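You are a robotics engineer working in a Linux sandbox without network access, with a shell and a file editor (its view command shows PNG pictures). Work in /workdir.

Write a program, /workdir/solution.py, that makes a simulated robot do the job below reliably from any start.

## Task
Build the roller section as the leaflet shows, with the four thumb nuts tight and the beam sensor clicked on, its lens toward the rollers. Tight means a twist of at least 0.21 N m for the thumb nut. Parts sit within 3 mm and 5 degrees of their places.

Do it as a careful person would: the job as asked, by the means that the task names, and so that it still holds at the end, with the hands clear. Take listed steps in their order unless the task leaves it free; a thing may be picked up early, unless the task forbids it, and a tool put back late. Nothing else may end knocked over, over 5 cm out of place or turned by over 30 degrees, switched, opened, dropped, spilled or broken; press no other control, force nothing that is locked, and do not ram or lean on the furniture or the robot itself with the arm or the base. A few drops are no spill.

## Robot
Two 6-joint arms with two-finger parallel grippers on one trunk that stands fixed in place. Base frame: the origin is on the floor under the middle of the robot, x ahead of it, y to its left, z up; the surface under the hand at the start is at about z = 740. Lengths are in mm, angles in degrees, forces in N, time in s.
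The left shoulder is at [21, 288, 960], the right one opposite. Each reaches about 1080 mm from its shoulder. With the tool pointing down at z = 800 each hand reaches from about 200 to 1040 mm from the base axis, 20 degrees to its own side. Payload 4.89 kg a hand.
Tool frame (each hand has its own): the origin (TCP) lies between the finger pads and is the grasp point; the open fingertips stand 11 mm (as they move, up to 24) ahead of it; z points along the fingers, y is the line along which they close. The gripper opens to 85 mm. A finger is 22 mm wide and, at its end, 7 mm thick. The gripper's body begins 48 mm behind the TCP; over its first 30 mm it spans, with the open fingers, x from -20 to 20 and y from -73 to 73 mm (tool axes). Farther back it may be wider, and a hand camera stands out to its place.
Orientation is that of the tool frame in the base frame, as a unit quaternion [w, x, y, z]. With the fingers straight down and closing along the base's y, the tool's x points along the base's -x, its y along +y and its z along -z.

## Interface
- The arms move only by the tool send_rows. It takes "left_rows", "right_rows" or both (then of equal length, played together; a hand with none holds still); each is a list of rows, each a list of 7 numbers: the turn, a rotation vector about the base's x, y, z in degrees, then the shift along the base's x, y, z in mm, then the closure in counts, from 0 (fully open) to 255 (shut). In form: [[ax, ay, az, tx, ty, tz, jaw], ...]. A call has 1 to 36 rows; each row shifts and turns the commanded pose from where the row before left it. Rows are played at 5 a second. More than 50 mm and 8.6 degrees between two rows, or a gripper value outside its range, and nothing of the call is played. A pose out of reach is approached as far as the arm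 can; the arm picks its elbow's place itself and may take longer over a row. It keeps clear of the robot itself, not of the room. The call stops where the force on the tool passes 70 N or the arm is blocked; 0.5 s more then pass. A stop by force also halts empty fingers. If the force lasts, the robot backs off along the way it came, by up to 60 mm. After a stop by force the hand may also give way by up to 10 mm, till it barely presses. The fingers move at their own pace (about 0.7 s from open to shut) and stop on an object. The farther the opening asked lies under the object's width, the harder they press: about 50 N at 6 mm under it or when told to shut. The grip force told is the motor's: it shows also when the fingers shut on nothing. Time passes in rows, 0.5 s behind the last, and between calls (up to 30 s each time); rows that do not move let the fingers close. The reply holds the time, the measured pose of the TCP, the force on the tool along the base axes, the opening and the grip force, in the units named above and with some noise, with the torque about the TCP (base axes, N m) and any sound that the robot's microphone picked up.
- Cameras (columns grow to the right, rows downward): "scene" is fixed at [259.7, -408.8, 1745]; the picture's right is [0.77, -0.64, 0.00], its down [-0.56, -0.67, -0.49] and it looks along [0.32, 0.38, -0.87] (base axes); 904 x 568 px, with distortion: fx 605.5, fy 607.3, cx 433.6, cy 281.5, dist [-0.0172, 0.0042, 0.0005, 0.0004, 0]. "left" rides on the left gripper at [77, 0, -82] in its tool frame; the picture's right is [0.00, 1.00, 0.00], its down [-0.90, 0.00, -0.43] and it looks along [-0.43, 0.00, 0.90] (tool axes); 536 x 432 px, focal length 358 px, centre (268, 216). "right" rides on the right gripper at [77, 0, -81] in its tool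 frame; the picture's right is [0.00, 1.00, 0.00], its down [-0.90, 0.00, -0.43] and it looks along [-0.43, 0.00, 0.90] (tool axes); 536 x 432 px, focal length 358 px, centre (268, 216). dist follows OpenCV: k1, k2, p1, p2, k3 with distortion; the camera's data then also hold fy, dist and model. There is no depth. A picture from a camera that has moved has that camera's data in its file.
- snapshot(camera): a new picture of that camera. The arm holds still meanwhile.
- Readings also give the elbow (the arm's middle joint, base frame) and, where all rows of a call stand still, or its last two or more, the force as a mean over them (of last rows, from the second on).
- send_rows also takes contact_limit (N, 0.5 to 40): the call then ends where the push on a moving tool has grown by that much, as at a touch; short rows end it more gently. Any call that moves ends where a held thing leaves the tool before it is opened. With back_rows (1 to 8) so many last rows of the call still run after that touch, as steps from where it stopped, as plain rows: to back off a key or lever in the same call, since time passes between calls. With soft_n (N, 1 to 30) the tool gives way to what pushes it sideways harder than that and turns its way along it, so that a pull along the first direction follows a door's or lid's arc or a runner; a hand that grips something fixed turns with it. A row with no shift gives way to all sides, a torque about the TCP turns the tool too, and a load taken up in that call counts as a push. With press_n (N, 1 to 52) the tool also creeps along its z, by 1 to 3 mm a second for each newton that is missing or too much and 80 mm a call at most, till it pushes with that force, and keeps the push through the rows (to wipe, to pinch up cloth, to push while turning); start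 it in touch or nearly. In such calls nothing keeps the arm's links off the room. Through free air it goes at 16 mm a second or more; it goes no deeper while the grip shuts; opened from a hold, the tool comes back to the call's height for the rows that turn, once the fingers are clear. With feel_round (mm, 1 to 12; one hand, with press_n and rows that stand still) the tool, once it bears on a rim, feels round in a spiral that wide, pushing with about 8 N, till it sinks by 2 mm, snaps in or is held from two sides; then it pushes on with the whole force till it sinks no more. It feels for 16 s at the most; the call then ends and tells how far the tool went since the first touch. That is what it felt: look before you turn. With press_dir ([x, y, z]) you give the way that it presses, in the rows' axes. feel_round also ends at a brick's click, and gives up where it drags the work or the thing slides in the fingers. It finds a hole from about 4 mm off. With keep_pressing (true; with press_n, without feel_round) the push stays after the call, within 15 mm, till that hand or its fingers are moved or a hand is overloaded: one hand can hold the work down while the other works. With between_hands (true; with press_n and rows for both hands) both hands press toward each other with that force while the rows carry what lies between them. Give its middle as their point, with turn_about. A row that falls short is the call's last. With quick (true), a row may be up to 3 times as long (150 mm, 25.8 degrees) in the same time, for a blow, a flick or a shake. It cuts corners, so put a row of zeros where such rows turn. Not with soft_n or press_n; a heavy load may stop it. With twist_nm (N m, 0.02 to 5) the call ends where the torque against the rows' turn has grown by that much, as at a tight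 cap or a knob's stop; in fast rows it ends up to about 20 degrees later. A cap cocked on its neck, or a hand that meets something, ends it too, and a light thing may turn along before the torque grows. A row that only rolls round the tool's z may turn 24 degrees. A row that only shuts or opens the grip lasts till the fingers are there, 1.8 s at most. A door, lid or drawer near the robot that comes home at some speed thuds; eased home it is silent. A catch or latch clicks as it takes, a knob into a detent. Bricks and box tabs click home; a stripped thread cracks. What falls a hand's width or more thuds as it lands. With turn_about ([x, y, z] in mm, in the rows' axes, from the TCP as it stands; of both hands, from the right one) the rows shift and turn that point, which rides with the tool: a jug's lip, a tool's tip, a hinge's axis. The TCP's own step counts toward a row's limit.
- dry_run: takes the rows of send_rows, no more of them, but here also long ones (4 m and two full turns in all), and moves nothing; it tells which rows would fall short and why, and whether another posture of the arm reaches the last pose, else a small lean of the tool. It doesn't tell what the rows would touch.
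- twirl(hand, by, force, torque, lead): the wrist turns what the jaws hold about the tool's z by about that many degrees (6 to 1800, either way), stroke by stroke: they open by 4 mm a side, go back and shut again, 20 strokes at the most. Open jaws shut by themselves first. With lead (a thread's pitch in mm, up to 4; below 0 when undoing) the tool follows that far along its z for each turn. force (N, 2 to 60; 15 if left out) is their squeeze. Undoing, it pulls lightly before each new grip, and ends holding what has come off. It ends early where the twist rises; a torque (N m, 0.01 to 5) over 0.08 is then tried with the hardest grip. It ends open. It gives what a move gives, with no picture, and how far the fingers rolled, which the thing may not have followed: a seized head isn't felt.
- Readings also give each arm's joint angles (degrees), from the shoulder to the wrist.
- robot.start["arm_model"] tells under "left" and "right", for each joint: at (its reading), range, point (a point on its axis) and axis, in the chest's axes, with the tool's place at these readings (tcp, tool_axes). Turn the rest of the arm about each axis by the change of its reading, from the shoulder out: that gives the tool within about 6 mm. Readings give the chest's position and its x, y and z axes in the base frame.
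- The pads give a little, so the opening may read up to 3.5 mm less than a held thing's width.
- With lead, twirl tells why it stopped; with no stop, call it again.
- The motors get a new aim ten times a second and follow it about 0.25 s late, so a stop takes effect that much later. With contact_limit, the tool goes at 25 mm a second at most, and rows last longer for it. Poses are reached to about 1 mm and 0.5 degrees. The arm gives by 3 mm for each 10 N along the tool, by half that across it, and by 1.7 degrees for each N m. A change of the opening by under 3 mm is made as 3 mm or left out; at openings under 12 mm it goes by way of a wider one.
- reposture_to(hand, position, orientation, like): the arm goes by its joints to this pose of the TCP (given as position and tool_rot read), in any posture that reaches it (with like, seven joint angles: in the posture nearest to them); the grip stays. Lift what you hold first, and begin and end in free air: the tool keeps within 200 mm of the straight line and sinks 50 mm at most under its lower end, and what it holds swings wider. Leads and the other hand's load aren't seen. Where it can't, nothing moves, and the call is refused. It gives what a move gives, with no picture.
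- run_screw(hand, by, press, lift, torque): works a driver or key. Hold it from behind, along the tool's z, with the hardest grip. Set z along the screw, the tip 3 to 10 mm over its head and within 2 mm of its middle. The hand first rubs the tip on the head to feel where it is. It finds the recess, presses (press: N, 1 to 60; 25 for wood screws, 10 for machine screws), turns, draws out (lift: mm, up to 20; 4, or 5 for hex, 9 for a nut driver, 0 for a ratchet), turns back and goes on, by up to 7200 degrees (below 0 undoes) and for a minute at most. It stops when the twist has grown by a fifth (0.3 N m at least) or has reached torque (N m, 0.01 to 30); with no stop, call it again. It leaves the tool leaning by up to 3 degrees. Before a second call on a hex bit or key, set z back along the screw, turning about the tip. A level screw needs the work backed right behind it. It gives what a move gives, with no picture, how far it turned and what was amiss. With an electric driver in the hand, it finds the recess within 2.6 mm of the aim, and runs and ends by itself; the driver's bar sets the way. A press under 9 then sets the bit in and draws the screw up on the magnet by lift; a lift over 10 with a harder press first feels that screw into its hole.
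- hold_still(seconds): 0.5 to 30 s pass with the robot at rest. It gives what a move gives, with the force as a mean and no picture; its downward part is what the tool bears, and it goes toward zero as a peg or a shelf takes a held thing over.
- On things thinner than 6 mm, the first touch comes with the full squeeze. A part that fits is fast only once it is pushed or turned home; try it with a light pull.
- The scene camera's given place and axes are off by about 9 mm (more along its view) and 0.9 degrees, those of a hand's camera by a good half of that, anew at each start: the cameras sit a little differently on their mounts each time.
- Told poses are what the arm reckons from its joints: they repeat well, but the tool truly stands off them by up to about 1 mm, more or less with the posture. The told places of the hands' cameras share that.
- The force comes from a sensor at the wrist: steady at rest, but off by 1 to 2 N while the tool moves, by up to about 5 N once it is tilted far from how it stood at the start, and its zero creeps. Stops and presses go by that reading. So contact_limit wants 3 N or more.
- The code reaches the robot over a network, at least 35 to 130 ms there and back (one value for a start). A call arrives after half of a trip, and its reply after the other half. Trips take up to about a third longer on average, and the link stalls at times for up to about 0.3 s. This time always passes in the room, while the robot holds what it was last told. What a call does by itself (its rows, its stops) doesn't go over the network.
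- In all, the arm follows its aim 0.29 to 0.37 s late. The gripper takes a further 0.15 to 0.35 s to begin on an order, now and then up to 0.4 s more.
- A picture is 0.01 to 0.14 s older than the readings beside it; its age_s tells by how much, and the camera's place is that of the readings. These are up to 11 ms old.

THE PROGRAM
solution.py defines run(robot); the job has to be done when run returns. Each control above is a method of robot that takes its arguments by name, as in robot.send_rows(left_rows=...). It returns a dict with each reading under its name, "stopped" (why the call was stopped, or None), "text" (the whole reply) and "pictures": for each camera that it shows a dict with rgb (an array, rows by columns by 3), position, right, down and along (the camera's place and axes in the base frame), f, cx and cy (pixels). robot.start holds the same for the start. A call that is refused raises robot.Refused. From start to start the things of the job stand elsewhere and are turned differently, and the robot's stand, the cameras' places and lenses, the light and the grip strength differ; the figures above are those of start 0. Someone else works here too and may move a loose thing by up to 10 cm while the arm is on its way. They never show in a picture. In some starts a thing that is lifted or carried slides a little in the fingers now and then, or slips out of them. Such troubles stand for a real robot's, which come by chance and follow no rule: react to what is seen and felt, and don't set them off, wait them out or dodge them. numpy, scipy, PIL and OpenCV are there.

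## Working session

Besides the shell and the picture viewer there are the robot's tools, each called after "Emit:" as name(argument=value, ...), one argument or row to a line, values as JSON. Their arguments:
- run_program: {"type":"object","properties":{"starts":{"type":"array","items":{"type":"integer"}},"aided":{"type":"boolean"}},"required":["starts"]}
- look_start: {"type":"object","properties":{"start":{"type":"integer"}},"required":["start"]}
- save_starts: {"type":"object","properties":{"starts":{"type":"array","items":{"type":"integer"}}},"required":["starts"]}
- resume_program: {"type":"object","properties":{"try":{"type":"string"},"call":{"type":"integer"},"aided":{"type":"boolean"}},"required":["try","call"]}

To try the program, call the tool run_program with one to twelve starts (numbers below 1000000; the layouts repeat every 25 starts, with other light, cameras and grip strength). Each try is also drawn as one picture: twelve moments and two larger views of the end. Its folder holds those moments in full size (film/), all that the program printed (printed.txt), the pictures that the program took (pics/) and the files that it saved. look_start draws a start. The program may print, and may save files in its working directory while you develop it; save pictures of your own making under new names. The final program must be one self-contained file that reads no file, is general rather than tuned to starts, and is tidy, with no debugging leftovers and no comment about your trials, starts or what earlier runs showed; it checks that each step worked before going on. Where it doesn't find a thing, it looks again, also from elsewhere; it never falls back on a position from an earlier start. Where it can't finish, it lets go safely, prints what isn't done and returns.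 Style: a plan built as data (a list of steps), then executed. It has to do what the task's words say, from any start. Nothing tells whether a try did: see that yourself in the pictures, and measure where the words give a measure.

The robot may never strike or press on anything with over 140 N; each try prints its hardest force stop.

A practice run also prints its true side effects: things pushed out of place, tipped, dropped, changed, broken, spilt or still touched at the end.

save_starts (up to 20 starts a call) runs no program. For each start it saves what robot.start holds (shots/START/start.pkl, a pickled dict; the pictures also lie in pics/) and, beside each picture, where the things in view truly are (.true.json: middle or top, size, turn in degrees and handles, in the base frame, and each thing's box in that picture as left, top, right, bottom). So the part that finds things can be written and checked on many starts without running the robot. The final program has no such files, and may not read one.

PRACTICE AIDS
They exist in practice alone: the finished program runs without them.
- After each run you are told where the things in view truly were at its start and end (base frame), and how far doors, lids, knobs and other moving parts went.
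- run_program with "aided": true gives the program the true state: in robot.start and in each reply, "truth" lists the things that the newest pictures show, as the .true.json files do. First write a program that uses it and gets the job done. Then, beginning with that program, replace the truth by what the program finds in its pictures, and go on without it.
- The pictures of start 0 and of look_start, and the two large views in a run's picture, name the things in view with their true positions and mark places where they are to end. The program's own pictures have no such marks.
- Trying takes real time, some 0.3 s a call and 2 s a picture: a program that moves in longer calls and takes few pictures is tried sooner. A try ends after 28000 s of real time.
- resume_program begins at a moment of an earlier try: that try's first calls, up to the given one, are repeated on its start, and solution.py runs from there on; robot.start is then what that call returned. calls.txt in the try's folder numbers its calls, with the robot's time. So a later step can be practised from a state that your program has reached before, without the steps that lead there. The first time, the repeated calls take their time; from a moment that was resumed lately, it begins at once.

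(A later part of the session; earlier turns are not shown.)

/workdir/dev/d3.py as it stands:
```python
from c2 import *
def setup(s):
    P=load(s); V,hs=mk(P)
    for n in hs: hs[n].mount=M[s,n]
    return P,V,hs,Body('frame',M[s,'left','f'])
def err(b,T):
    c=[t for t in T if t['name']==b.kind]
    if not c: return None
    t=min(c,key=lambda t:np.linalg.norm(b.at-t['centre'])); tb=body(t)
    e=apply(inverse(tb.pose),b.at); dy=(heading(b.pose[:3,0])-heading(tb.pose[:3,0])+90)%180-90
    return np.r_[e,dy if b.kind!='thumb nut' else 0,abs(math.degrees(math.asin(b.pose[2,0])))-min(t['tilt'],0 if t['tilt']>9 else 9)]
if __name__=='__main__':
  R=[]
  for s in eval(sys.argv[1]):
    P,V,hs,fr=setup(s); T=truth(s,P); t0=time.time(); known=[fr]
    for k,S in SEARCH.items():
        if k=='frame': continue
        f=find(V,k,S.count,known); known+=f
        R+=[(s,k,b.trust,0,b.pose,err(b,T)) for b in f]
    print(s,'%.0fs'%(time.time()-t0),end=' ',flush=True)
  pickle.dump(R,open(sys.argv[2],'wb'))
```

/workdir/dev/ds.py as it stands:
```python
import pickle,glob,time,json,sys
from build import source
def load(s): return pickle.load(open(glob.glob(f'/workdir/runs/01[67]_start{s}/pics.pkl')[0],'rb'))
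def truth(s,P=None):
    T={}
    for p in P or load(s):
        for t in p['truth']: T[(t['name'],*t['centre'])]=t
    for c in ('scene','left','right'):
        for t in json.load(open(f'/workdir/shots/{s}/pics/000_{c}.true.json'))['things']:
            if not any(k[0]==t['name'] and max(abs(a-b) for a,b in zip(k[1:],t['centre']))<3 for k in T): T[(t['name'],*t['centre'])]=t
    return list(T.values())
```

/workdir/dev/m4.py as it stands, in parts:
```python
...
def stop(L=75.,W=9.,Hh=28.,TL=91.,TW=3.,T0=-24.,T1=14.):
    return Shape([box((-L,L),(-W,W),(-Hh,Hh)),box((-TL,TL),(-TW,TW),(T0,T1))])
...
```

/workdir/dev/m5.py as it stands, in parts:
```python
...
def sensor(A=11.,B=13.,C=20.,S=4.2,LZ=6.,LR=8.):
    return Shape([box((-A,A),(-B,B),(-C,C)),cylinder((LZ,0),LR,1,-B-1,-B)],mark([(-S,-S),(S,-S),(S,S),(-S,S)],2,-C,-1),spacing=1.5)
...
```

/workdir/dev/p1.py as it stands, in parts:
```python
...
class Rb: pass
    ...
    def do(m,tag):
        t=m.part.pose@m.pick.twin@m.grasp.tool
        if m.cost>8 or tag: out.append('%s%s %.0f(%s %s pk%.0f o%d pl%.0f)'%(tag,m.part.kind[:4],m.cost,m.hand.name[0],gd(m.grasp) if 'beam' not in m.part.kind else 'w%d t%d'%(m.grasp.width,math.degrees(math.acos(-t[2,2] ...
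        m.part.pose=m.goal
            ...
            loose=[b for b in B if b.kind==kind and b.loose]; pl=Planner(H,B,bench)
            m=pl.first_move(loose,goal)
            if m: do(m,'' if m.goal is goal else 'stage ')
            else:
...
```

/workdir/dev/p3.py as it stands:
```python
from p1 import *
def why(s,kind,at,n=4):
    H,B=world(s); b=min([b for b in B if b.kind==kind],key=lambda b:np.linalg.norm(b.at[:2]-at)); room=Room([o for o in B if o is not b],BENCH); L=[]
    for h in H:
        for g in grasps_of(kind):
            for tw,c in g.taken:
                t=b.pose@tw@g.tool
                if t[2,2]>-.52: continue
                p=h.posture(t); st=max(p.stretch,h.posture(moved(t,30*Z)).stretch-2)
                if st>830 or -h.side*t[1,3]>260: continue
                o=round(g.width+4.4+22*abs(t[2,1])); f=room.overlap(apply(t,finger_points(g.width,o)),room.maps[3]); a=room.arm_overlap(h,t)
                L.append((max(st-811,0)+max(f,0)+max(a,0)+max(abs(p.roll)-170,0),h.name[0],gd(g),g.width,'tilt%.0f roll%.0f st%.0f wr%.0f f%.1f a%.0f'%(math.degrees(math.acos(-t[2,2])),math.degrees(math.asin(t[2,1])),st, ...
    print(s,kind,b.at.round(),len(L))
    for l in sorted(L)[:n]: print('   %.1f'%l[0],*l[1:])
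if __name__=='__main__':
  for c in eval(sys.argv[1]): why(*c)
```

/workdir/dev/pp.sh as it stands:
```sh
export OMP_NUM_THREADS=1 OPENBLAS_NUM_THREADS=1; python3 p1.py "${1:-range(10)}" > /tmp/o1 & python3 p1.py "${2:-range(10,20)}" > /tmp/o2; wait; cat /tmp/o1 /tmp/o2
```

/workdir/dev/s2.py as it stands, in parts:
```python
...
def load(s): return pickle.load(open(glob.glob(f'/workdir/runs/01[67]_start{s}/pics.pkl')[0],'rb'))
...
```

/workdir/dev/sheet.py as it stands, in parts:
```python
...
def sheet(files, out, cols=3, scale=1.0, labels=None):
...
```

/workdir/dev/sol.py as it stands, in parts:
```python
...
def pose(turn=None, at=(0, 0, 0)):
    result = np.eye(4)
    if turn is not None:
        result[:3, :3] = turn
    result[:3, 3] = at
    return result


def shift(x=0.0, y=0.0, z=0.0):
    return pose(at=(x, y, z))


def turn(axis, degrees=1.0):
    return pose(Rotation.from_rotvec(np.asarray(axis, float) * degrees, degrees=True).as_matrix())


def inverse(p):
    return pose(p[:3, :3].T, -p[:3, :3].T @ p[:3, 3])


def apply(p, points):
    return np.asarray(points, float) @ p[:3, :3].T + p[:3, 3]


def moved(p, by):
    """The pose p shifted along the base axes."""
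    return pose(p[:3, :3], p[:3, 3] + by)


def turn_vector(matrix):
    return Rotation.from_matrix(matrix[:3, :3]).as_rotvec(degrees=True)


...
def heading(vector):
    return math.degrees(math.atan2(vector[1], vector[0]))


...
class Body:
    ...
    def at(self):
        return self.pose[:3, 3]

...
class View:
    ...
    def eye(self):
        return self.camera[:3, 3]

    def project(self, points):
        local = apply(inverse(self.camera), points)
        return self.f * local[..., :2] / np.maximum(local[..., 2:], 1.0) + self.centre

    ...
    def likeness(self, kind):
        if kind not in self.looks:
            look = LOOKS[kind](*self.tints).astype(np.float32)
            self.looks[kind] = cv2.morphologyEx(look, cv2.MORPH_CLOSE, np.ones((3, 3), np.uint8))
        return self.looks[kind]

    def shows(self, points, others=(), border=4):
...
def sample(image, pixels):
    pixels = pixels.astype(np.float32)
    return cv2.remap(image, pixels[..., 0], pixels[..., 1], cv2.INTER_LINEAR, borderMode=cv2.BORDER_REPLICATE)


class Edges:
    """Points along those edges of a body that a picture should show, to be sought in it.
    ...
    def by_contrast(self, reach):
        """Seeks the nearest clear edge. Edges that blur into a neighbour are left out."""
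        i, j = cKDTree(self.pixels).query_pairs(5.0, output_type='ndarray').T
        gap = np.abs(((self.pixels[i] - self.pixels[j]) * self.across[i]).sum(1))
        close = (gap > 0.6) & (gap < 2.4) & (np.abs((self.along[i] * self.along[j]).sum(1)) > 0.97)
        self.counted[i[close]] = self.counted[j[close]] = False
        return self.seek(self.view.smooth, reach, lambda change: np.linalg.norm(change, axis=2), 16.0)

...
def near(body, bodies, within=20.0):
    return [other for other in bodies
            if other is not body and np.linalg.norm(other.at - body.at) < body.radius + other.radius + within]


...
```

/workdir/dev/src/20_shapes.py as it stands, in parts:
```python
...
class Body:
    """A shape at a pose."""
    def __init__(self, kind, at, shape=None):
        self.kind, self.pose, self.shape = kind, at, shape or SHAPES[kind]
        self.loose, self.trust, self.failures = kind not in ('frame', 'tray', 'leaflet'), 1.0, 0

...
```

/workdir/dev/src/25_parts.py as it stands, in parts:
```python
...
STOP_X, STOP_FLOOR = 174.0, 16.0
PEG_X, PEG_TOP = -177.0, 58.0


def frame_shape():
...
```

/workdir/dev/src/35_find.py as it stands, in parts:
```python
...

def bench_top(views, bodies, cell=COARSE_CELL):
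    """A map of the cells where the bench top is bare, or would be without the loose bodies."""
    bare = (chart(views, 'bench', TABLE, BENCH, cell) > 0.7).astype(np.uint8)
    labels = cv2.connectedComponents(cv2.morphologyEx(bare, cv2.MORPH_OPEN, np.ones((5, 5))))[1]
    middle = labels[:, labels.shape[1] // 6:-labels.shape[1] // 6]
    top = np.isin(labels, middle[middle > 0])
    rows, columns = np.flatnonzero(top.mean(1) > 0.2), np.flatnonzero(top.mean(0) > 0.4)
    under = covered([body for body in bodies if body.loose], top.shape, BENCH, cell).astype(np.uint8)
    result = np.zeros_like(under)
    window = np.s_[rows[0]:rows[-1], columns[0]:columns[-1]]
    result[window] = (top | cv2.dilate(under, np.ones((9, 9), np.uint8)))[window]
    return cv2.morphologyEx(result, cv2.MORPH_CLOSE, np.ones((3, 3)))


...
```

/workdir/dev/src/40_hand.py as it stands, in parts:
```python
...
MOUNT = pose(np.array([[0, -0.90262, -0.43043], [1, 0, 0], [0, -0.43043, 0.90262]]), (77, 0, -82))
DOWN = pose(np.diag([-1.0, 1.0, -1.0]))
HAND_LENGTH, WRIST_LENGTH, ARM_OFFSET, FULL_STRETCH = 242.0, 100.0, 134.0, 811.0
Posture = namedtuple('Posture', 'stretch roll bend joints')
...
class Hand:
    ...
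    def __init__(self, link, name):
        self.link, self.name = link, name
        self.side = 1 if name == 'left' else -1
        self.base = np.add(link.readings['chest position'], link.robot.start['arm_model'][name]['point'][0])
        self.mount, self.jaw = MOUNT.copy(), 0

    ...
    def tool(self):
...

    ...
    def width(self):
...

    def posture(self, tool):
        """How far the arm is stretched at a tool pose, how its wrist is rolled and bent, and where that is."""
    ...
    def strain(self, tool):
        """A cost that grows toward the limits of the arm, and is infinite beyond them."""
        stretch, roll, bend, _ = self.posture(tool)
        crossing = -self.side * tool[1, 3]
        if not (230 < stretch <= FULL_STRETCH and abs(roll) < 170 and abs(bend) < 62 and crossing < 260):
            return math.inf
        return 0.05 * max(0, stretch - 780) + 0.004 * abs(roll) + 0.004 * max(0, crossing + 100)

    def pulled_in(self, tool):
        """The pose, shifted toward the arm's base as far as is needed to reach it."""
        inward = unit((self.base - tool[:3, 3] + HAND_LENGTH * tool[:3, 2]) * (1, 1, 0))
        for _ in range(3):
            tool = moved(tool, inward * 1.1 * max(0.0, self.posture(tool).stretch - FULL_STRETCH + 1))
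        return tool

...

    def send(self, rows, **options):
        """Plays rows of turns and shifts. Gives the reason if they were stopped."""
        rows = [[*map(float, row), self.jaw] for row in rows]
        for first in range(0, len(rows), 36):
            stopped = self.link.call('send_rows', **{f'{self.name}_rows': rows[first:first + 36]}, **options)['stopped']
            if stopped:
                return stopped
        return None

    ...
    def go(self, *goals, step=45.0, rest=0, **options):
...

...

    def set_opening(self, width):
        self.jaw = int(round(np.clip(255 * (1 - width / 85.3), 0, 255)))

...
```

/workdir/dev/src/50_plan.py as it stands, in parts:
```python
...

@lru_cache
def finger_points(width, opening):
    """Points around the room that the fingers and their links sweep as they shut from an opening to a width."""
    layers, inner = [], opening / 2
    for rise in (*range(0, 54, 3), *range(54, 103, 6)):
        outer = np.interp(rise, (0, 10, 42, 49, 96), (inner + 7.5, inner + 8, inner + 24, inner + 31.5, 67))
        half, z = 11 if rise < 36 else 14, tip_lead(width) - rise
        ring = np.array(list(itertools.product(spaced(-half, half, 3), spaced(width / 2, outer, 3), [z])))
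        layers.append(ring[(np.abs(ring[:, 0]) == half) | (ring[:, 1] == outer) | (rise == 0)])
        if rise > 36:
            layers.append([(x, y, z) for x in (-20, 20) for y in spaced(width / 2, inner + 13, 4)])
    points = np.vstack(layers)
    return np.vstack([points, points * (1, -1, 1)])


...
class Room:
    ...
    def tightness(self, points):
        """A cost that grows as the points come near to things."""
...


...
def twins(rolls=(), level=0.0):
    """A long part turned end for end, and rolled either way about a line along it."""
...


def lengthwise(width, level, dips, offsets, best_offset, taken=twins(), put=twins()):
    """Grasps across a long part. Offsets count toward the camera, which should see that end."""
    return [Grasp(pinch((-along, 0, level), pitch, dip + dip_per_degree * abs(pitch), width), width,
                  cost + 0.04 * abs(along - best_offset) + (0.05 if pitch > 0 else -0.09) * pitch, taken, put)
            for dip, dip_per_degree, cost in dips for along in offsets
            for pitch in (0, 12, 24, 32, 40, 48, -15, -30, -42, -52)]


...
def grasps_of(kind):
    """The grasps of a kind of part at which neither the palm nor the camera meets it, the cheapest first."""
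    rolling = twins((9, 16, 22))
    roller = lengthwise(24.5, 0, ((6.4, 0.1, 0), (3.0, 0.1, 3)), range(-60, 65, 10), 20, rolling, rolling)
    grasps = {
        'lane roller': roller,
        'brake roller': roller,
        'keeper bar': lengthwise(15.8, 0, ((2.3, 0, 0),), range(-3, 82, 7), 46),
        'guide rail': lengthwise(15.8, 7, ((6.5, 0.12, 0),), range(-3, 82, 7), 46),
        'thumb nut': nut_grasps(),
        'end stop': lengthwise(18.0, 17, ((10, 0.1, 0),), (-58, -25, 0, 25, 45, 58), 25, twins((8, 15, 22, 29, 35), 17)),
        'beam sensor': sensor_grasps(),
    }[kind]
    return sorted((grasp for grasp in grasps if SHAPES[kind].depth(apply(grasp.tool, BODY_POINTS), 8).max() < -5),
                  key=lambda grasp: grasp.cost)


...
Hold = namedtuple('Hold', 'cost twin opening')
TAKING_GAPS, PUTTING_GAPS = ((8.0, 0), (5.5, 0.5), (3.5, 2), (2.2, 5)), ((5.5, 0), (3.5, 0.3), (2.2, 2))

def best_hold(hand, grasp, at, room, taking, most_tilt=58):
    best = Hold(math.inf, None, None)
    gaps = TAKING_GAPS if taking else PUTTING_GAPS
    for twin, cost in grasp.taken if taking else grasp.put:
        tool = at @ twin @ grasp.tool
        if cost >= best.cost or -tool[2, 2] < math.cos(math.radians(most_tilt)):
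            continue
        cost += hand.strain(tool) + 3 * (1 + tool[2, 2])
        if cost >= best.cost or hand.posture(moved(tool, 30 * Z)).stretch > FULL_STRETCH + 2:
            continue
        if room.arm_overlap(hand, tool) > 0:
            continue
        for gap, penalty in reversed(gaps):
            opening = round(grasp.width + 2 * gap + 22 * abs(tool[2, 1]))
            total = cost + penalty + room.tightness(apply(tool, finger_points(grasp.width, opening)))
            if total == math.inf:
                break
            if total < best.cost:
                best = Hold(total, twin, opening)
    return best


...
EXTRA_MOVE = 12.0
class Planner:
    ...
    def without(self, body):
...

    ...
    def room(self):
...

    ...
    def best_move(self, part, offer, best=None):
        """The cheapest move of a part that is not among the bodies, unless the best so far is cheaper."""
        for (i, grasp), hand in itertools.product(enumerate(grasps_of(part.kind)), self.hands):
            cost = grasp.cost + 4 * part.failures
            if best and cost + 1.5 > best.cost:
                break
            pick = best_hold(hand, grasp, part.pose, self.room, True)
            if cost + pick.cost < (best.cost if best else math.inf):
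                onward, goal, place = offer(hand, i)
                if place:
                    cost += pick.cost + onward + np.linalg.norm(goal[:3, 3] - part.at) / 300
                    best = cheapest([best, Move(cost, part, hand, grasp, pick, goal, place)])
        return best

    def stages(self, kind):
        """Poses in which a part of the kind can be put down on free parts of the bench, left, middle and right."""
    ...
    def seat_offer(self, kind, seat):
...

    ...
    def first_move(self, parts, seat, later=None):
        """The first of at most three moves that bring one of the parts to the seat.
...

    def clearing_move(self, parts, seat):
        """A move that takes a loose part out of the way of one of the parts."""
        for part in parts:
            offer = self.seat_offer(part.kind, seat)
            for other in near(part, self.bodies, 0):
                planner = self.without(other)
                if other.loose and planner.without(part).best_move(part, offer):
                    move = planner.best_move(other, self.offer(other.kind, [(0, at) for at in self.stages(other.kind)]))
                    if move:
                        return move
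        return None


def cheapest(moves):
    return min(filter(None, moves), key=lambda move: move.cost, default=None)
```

```bash
cd /workdir/dev; python3 - <<'E'
p='src/50_plan.py'; s=open(p).read()
a=s.index('@lru_cache\ndef finger_points'); b=s.index("        half, z = 11 if")
s=s[:a]+'''# How thick a finger and its links are, by the height above its tip.
FINGER = ((0, 7.5), (10, 7.5), (10.4, 13.7), (35, 13.7), (41, 21), (47, 31), (56, 32), (67, 39), (80, 44), (96, 50))


@lru_cache
def finger_points(width, opening):
    """Points around the room that the fingers and their links sweep as they shut from an opening to a width."""
    layers, inner = [], opening / 2
    for rise in (*np.arange(0, 54, 3.5), *range(56, 103, 6)):
        outer = min(inner + np.interp(rise, *zip(*FINGER)), 73)
'''+s[b:]
s=s.replace("hand.posture(moved(tool, 30 * Z)).stretch > FULL_STRETCH + 2","hand.posture(moved(tool, 25 * Z)).stretch > FULL_STRETCH + 1")
a=s.index("    def clearing_move"); b=s.index("def cheapest")
s=s[:a]+'''    def clearing_move(self, parts, seat, best):
        """A move that takes a loose part out of the way of one of the parts, unless the best so far is cheaper."""
        offer = self.seat_offer(parts[0].kind, seat)
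        for part in parts:
            for other in near(part, self.bodies, 0):
                planner = self.without(other)
                then = planner.without(part).best_move(part, offer) if other.loose and other not in parts else None
                if then and not (best and best.cost < then.cost + EXTRA_MOVE):
                    aside = [(then.cost + EXTRA_MOVE / 2, at) for at in self.stages(other.kind)]
                    best = planner.best_move(other, self.offer(other.kind, aside), best)
        return best

    def next_move(self, parts, seat):
        best = self.first_move(parts, seat)
        return best if best and best.pick.cost < 8 else self.clearing_move(parts, seat, best)


'''+s[b:]
open(p,'w').write(s)
p='src/40_hand.py'; s=open(p).read()
s=s.replace("134.0, 811.0","134.0, 816.0").replace("return 0.05 * max(0, stretch - 780) + 0.004","return float(np.interp(stretch, (780, 806, 816), (0, 1.3, 6))) + 0.004").replace("stretch - FULL_STRETCH + 1)","stretch - FULL_STRETCH + spare)").replace("def pulled_in(self, tool)","def pulled_in(self, tool, spare=6.0)")
open(p,'w').write(s)
p='p1.py'; s=open(p).read()
a=s.index("            m=pl.first_move(loose,goal)"); b=s.index("            if m.goal is goal")
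s=s[:a]+'''            m=pl.next_move(loose,goal)
            if not m: out.append('NO %s %s'%(kind[:4],loose[0].at.round())); loose[0].pose=goal; loose[0].loose=False; break
            do(m,'' if m.goal is goal else 'stage ' if m.part.kind==kind else 'clear ')
'''+s[b:]
s=s.replace("if m.cost>8 or tag:","if (m.cost>9 or tag) and not(tag=='stage ' and 'beam' in m.part.kind and m.pick.cost<4):")
open(p,'w').write(s)
E
time timeout 570 bash pp.sh
```

```text
0 32s lane 9(r 20/0 pk2 o36 pl3); brak 9(r 20/0 pk0 o41 pl5)
1 31s lane 10(l 20/12 pk0 o41 pl5); brak 9(r 20/0 pk0 o41 pl5)
2 34s lane 10(r 20/12 pk2 o44 pl3); brak 10(r 20/0 pk0 o41 pl6)
3 24s lane 9(r 50/0 pk1 o41 pl3); brak 12(r 20/12 pk2 o44 pl6)
4 31s lane 12(l 30/12 pk0 o41 pl5); brak 9(r 20/0 pk0 o41 pl5)
5 76s lane 11(l 20/12 pk3 o41 pl4); clear guid 10(l 46/0 pk0 o32 pl0)[775. 520.]; clear guid 23(r 80/32 pk4 o32 pl1)[ 695. -530.]; brak 10(r 20/0 pk0 o41 pl5)
6 22s brak 10(r 20/0 pk0 o41 pl5); stage beam 25(l w25 t37 pk5 o47 pl1)[575. 205.]
7 25s lane 19(l 40/12 pk6 o49 pl7); brak 10(r 20/0 pk1 o41 pl5); early end  26(l 42/32 pk7 o42 pl1)[685. -55.]; keep 14(l 38/-42 pk3 o32 pl6); clear guid 13(l 46/0 pk0 o32 pl0)[815. 595.]
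8 45s lane 25(r 60/0 pk12 o35 pl8); brak 10(r 20/0 pk0 o41 pl5)
9 20s lane 10(l 30/0 pk0 o41 pl4); brak 10(r 20/0 pk0 o41 pl5)
10 36s lane 15(r 30/0 pk8 o40 pl3); brak 9(r 20/0 pk0 o41 pl5)
11 32s lane 17(l 9/32 pk1 o41 pl13); brak 9(r 20/0 pk0 o41 pl5); early end  24(r 25/0 pk8 o45 pl0)[ 820. -560.]; early beam 37(l w25 t37 pk16 o38 pl1)[750. 455.]
12 21s lane 9(r 50/0 pk1 o41 pl3); brak 10(r 20/0 pk0 o41 pl5); stage beam 25(l w25 t37 pk5 o47 pl1)[525. 205.]
13 21s brak 10(r 20/0 pk0 o41 pl5)
14 57s clear guid 27(r 80/12 pk9 o20 pl0)[ 740. -460.]; brak 10(r 20/0 pk0 o41 pl5)
15 39s lane 18(l 40/12 pk8 o38 pl4); brak 11(r 20/12 pk1 o41 pl5); NOEARLY beam sensor; end  10(r 43/12 pk5 o32 pl3)
16 36s lane 9(r 20/12 pk0 o41 pl4); lane 12(l 40/12 pk1 o41 pl5); brak 14(r 40/12 pk3 o44 pl6); NOEARLY end stop; keep 10(l 43/32 pk1 o32 pl6); NO end  [1049.   21.  768.]; stage beam 37(l w40 t24 pk4 o56 pl0)[670. 205.]
17 46s clear guid 15(r 46/0 pk0 o32 pl0)[ 710. -565.]; brak 10(r 20/0 pk0 o41 pl5)
18 39s NO lane [960. -88. 752.]; brak 9(r 20/0 pk0 o41 pl5); stage beam 38(l w25 t19 pk5 o47 pl0)[630. 205.]
19 22s brak 10(r 20/0 pk0 o41 pl6); keep 11(l 74/12 pk6 o23 pl3); end  10(l 23/12 pk5 o37 pl4); stage beam 26(l w25 t46 pk7 o41 pl1)[640. 205.]
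real	5m49.138s
user	11m18.188s
sys	0m4.705s
```

```bash
cd /workdir/dev; python3 - <<'E'
p='src/50_plan.py'; s=open(p).read()
s=s.replace("((6.4, 0.1, 0), (3.0, 0.1, 3))","((5.5, 0.1, 0), (3.0, 0.08, 3))")
s=s.replace("total = cost + penalty + room.tightness(apply(tool, finger_points(grasp.width, opening)))","total = cost + penalty + room.tightness(apply(tool, finger_points(grasp.width, opening))) * (1 if taking else 0.4)")
s=s.replace("((5.5, 0), (3.5, 0.3), (2.2, 2))","((5.5, 0), (3.5, 0.2), (2.2, 0.6))")
open(p,'w').write(s)
p='p3.py'; s=open(p).read()
s=s.replace("moved(t,30*Z)).stretch-2","moved(t,25*Z)).stretch-1").replace("st-811","st-816")
open(p,'w').write(s)
E
python3 p3.py "[(16,'end stop',(1049,21),6),(18,'lane roller',(960,-88),8),(11,'beam sensor',(1000,74),5)]"
```

```text
16 end stop [1049.   21.  768.] 131
   0.4 r 22/32 18.0 tilt38 roll-22 st816 wr51 f-5.3 a-1
   0.7 r -22/-30 18.0 tilt41 roll29 st810 wr-127 f0.7 a-2
   2.0 r 22/32 18.0 tilt42 roll-29 st807 wr54 f1.7 a0
   5.7 r 23/24 18.0 tilt42 roll-35 st814 wr54 f4.4 a1
   6.5 l 58/0 18.0 tilt35 roll-35 st822 wr80 f-0.7 a-26
   6.5 l -58/0 18.0 tilt35 roll35 st822 wr-100 f-0.7 a-26
18 lane roller [960. -88. 752.] 1742
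   1.3 r -51/-30 24.5 tilt30 roll0 st817 wr-86 f-1.5 a-45
   2.3 r -61/-30 24.5 tilt30 roll0 st817 wr-85 f1.7 a-45
   3.4 r 61/24 24.5 tilt24 roll-0 st819 wr93 f-1.2 a-11
   3.6 r -43/-42 24.5 tilt42 roll0 st815 wr-83 f3.6 a-31
   4.5 r 0/0 24.5 tilt9 roll-9 st813 wr82 f4.5 a-24
   4.5 r 0/0 24.5 tilt9 roll9 st813 wr-98 f4.5 a-26
   4.5 r -10/0 24.5 tilt9 roll9 st810 wr-98 f4.5 a-26
   4.5 r 10/0 24.5 tilt9 roll-9 st810 wr82 f4.5 a-26
11 beam sensor [1000.   74.  751.] 150
   0.0 l 5/55 25.9 tilt38 roll-12 st799 wr99 f-1.4 a-27
   0.0 l 5/55 25.9 tilt38 roll12 st799 wr-81 f-1.4 a-20
   0.0 l 6/90 40.0 tilt24 roll-6 st795 wr23 f-7.8 a-22
   0.0 l 6/90 40.0 tilt24 roll0 st795 wr8 f-10.9 a-20
   0.0 l 6/90 40.0 tilt24 roll6 st795 wr-157 f-7.8 a-39
```

```bash
cd /workdir/dev; python3 - <<'E'
p='src/50_plan.py'; s=open(p).read()
s=s.replace("""    rolling = twins((9, 16, 22))
    roller = lengthwise(24.5, 0, ((5.5, 0.1, 0), (3.0, 0.08, 3)), range(-60, 65, 10), 20, rolling, rolling)""","""    rolling = twins((9, 16, 22))
    nudging = [(twin @ shift(y=aside), cost + 4) for twin, cost in twins((9,)) for aside in (-3, 3)]
    roller = lengthwise(24.5, 0, ((5.5, 0.1, 0), (3.0, 0.08, 3)), range(-60, 65, 10), 20, rolling + nudging, rolling)""")
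s=s.replace("((10, 0.1, 0),), (-58, -25, 0, 25, 45, 58), 25,","((10, 0.1, 0), (3, 0.1, 2)), range(-60, 65, 12), 24,")
s=s.replace("(0, 12, 24, 32, 40, 48, -15, -30, -42, -52)","(0, 12, 24, 32, 40, 48, -15, -28, -36, -44, -52)")
s=s.replace("cost = grasp.cost + 4 * part.failures\n","cost = grasp.cost\n")
s=s.replace("""        cost += hand.strain(tool) + 3 * (1 + tool[2, 2])
""","""        cost += hand.strain(tool) + 3 * (1 + tool[2, 2]) + hand.reluctance(tool)
""")
open(p,'w').write(s)
p='src/20_shapes.py'; s=open(p).read()
s=s.replace("self.loose, self.trust, self.failures = kind not in ('frame', 'tray', 'leaflet'), 1.0, 0","self.loose, self.trust = kind not in ('frame', 'tray', 'leaflet'), 1.0")
open(p,'w').write(s)
p='src/40_hand.py'; s=open(p).read()
s=s.replace("self.mount, self.jaw = MOUNT.copy(), 0","self.mount, self.jaw, self.failed_at = MOUNT.copy(), 0, []")
s=s.replace('''    def pulled_in(self, tool, spare=6.0):''','''    def reluctance(self, tool):
        """A cost for poses like those at which the hand has failed before."""
        return 5 * sum(np.abs(tool - other)[:3, 3].max() < 8 and np.abs(tool - other)[:3, :3].max() < 0.12
                       for other in self.failed_at)

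    def pulled_in(self, tool, spare=2.0):''')
s=s.replace('''    def send(self, rows''','''    def way_to(self, goal):
        """Poses on a straight line to the goal, turning so that the wrist does not roll past its stop."""
        start, ways = self.tool, []
        shortest = (heading(goal[:3, 1]) - heading(start[:3, 1]) + 180) % 360 - 180
        for spin in (shortest, shortest - math.copysign(360, shortest)):
            lean = turn_vector(inverse(turn(Z, spin) @ start) @ goal)
            line = goal[:3, 3] - start[:3, 3]
            count = math.ceil(max(np.linalg.norm(line) / 40, (abs(spin) + np.linalg.norm(lean)) / 7.5, 1))
            ways.append([pose((turn(Z, t * spin) @ start @ turn(lean, t))[:3, :3], start[:3, 3] + t * line)
                         for t in np.linspace(0, 1, count + 1)])
        return min(ways, key=lambda way: np.abs(np.diff([self.posture(tool).roll for tool in way])).sum() + len(way))

    def send(self, rows''')
s=s.replace('''    def set_opening(''','''    def upright_way(self, start, height):
        """Poses straight above or below a pose up to a height, as far as the arm reaches them."""
        rises = np.linspace(0, height - start[2, 3], 2 + int(abs(height - start[2, 3]) / 25))
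        return [self.pulled_in(moved(start, rise * Z), 0.0) for rise in rises[1:]]

    def settle(self, goal, points, tolerance):
        """Brings points that ride with the tool to where they are at the goal. Gives the largest miss.

        The arm makes no small steps, so each correction goes by way of a pose a little higher.
        """
        for attempt in range(5):
            misses = (apply(goal, points) - apply(self.tool, points))[:, :2]
            worst = np.linalg.norm(misses, axis=1).max()
            if worst < tolerance * (1 + 0.15 * attempt) or attempt == 4:
                return worst
            aim = goal
            if np.abs(turn_vector(goal @ inverse(self.tool))).max() < 0.3:
                aim = moved(self.tool, np.r_[misses.mean(0), goal[2, 3] - self.tool[2, 3]])
            self.go(moved(aim, 4 * Z), aim, rest=1)

    def set_opening(''')
open(p,'w').write(s)
p='src/35_find.py'; s=open(p).read()
s=s.replace('''def bench_top(''','''def right_way_round(frame, views):
    """The frame's pose, turned end for end if the peg and the deep slots show it so."""
    def agreement(at):
        hits = []
        for view in views:
            edges = Edges(view, Body('frame', at)).by_contrast(2)
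            telling = (np.abs(np.abs(edges.local[:, 0]) - STOP_X) < 8) & (edges.local[:, 2] > STOP_FLOOR + 1)
            hits += list((edges.weight * (np.abs(edges.miss) < 1))[telling])
        return np.mean(hits or [0])
    return max((frame.pose, frame.pose @ turn(Z, 180)), key=agreement)


def face_evidence(sensor, views, middle, normal, look):
    """Above 0 if the pictures show a look at a spot on a face of the sensor, below 0 if they do not."""
    total = 0.0
    spots = apply(sensor, np.add(middle, [shift_ for shift_ in 1.5 * np.r_[np.eye(3), -np.eye(3)] if shift_ @ normal == 0]))
    for view in views:
        toward = view.eye - spots.mean(0)
        size = (sensor[:3, :3] @ normal) @ toward * view.f / (toward @ toward)
        if size > 0.25 and view.shows(spots).all():
            total += (size - 0.2) * (2 * sample(view.likeness(look), view.project(spots)[None]).mean() - 1)
    return total


def sensor_evidence(at, views):
    """How well the pictures bear out the places of the red lens and of the dark socket."""
    return (face_evidence(at, views, LENS, Y, 'lens'), face_evidence(at, views, SOCKET, -Z, 'socket'))


def bench_top(''')
open(p,'w').write(s)
p='src/25_parts.py'; s=open(p).read()
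s=s.replace("PEG_X, PEG_TOP = -177.0, 58.0\n","PEG_X, PEG_TOP = -177.0, 58.0\nLENS, SOCKET = (0, 13, 6), (0, 0, -19.5)\n")
open(p,'w').write(s)
E
cat > d13.py <<'E'
from d3 import *
from sheet import sheet
R=pickle.load(open('found.pkl','rb')); ims=[]
from d7 import over
def crop(v,b,half,sc):
    q=v.project(b.at); x,y=int(q[0]),int(q[1])
    im=cv2.copyMakeBorder(v.rgb[:,:,::-1].astype(np.uint8),300,300,300,300,0)[y+300-half:y+300+half,x+300-half:x+300+half]
    return cv2.resize(im,None,fx=sc,fy=sc,interpolation=cv2.INTER_CUBIC)
for s in range(0,20,2):
    P,V,hs,fr=setup(s); b=Body('beam sensor',[r[4] for r in R if r[0]==s and r[1]=='beam sensor'][0])
    W=[v for v in V if v.shows(b.at[None],[fr],25)[0]]; W.sort(key=lambda v:heading(v.eye-b.at)%360)
    ims+=[crop(W[int(i)],b,25,3) for i in np.linspace(0,len(W)-1,5)]
sheet(ims,'../view/a.png',10,1,['']*99)
E
python3 d13.py
```

```text
(no output)
```

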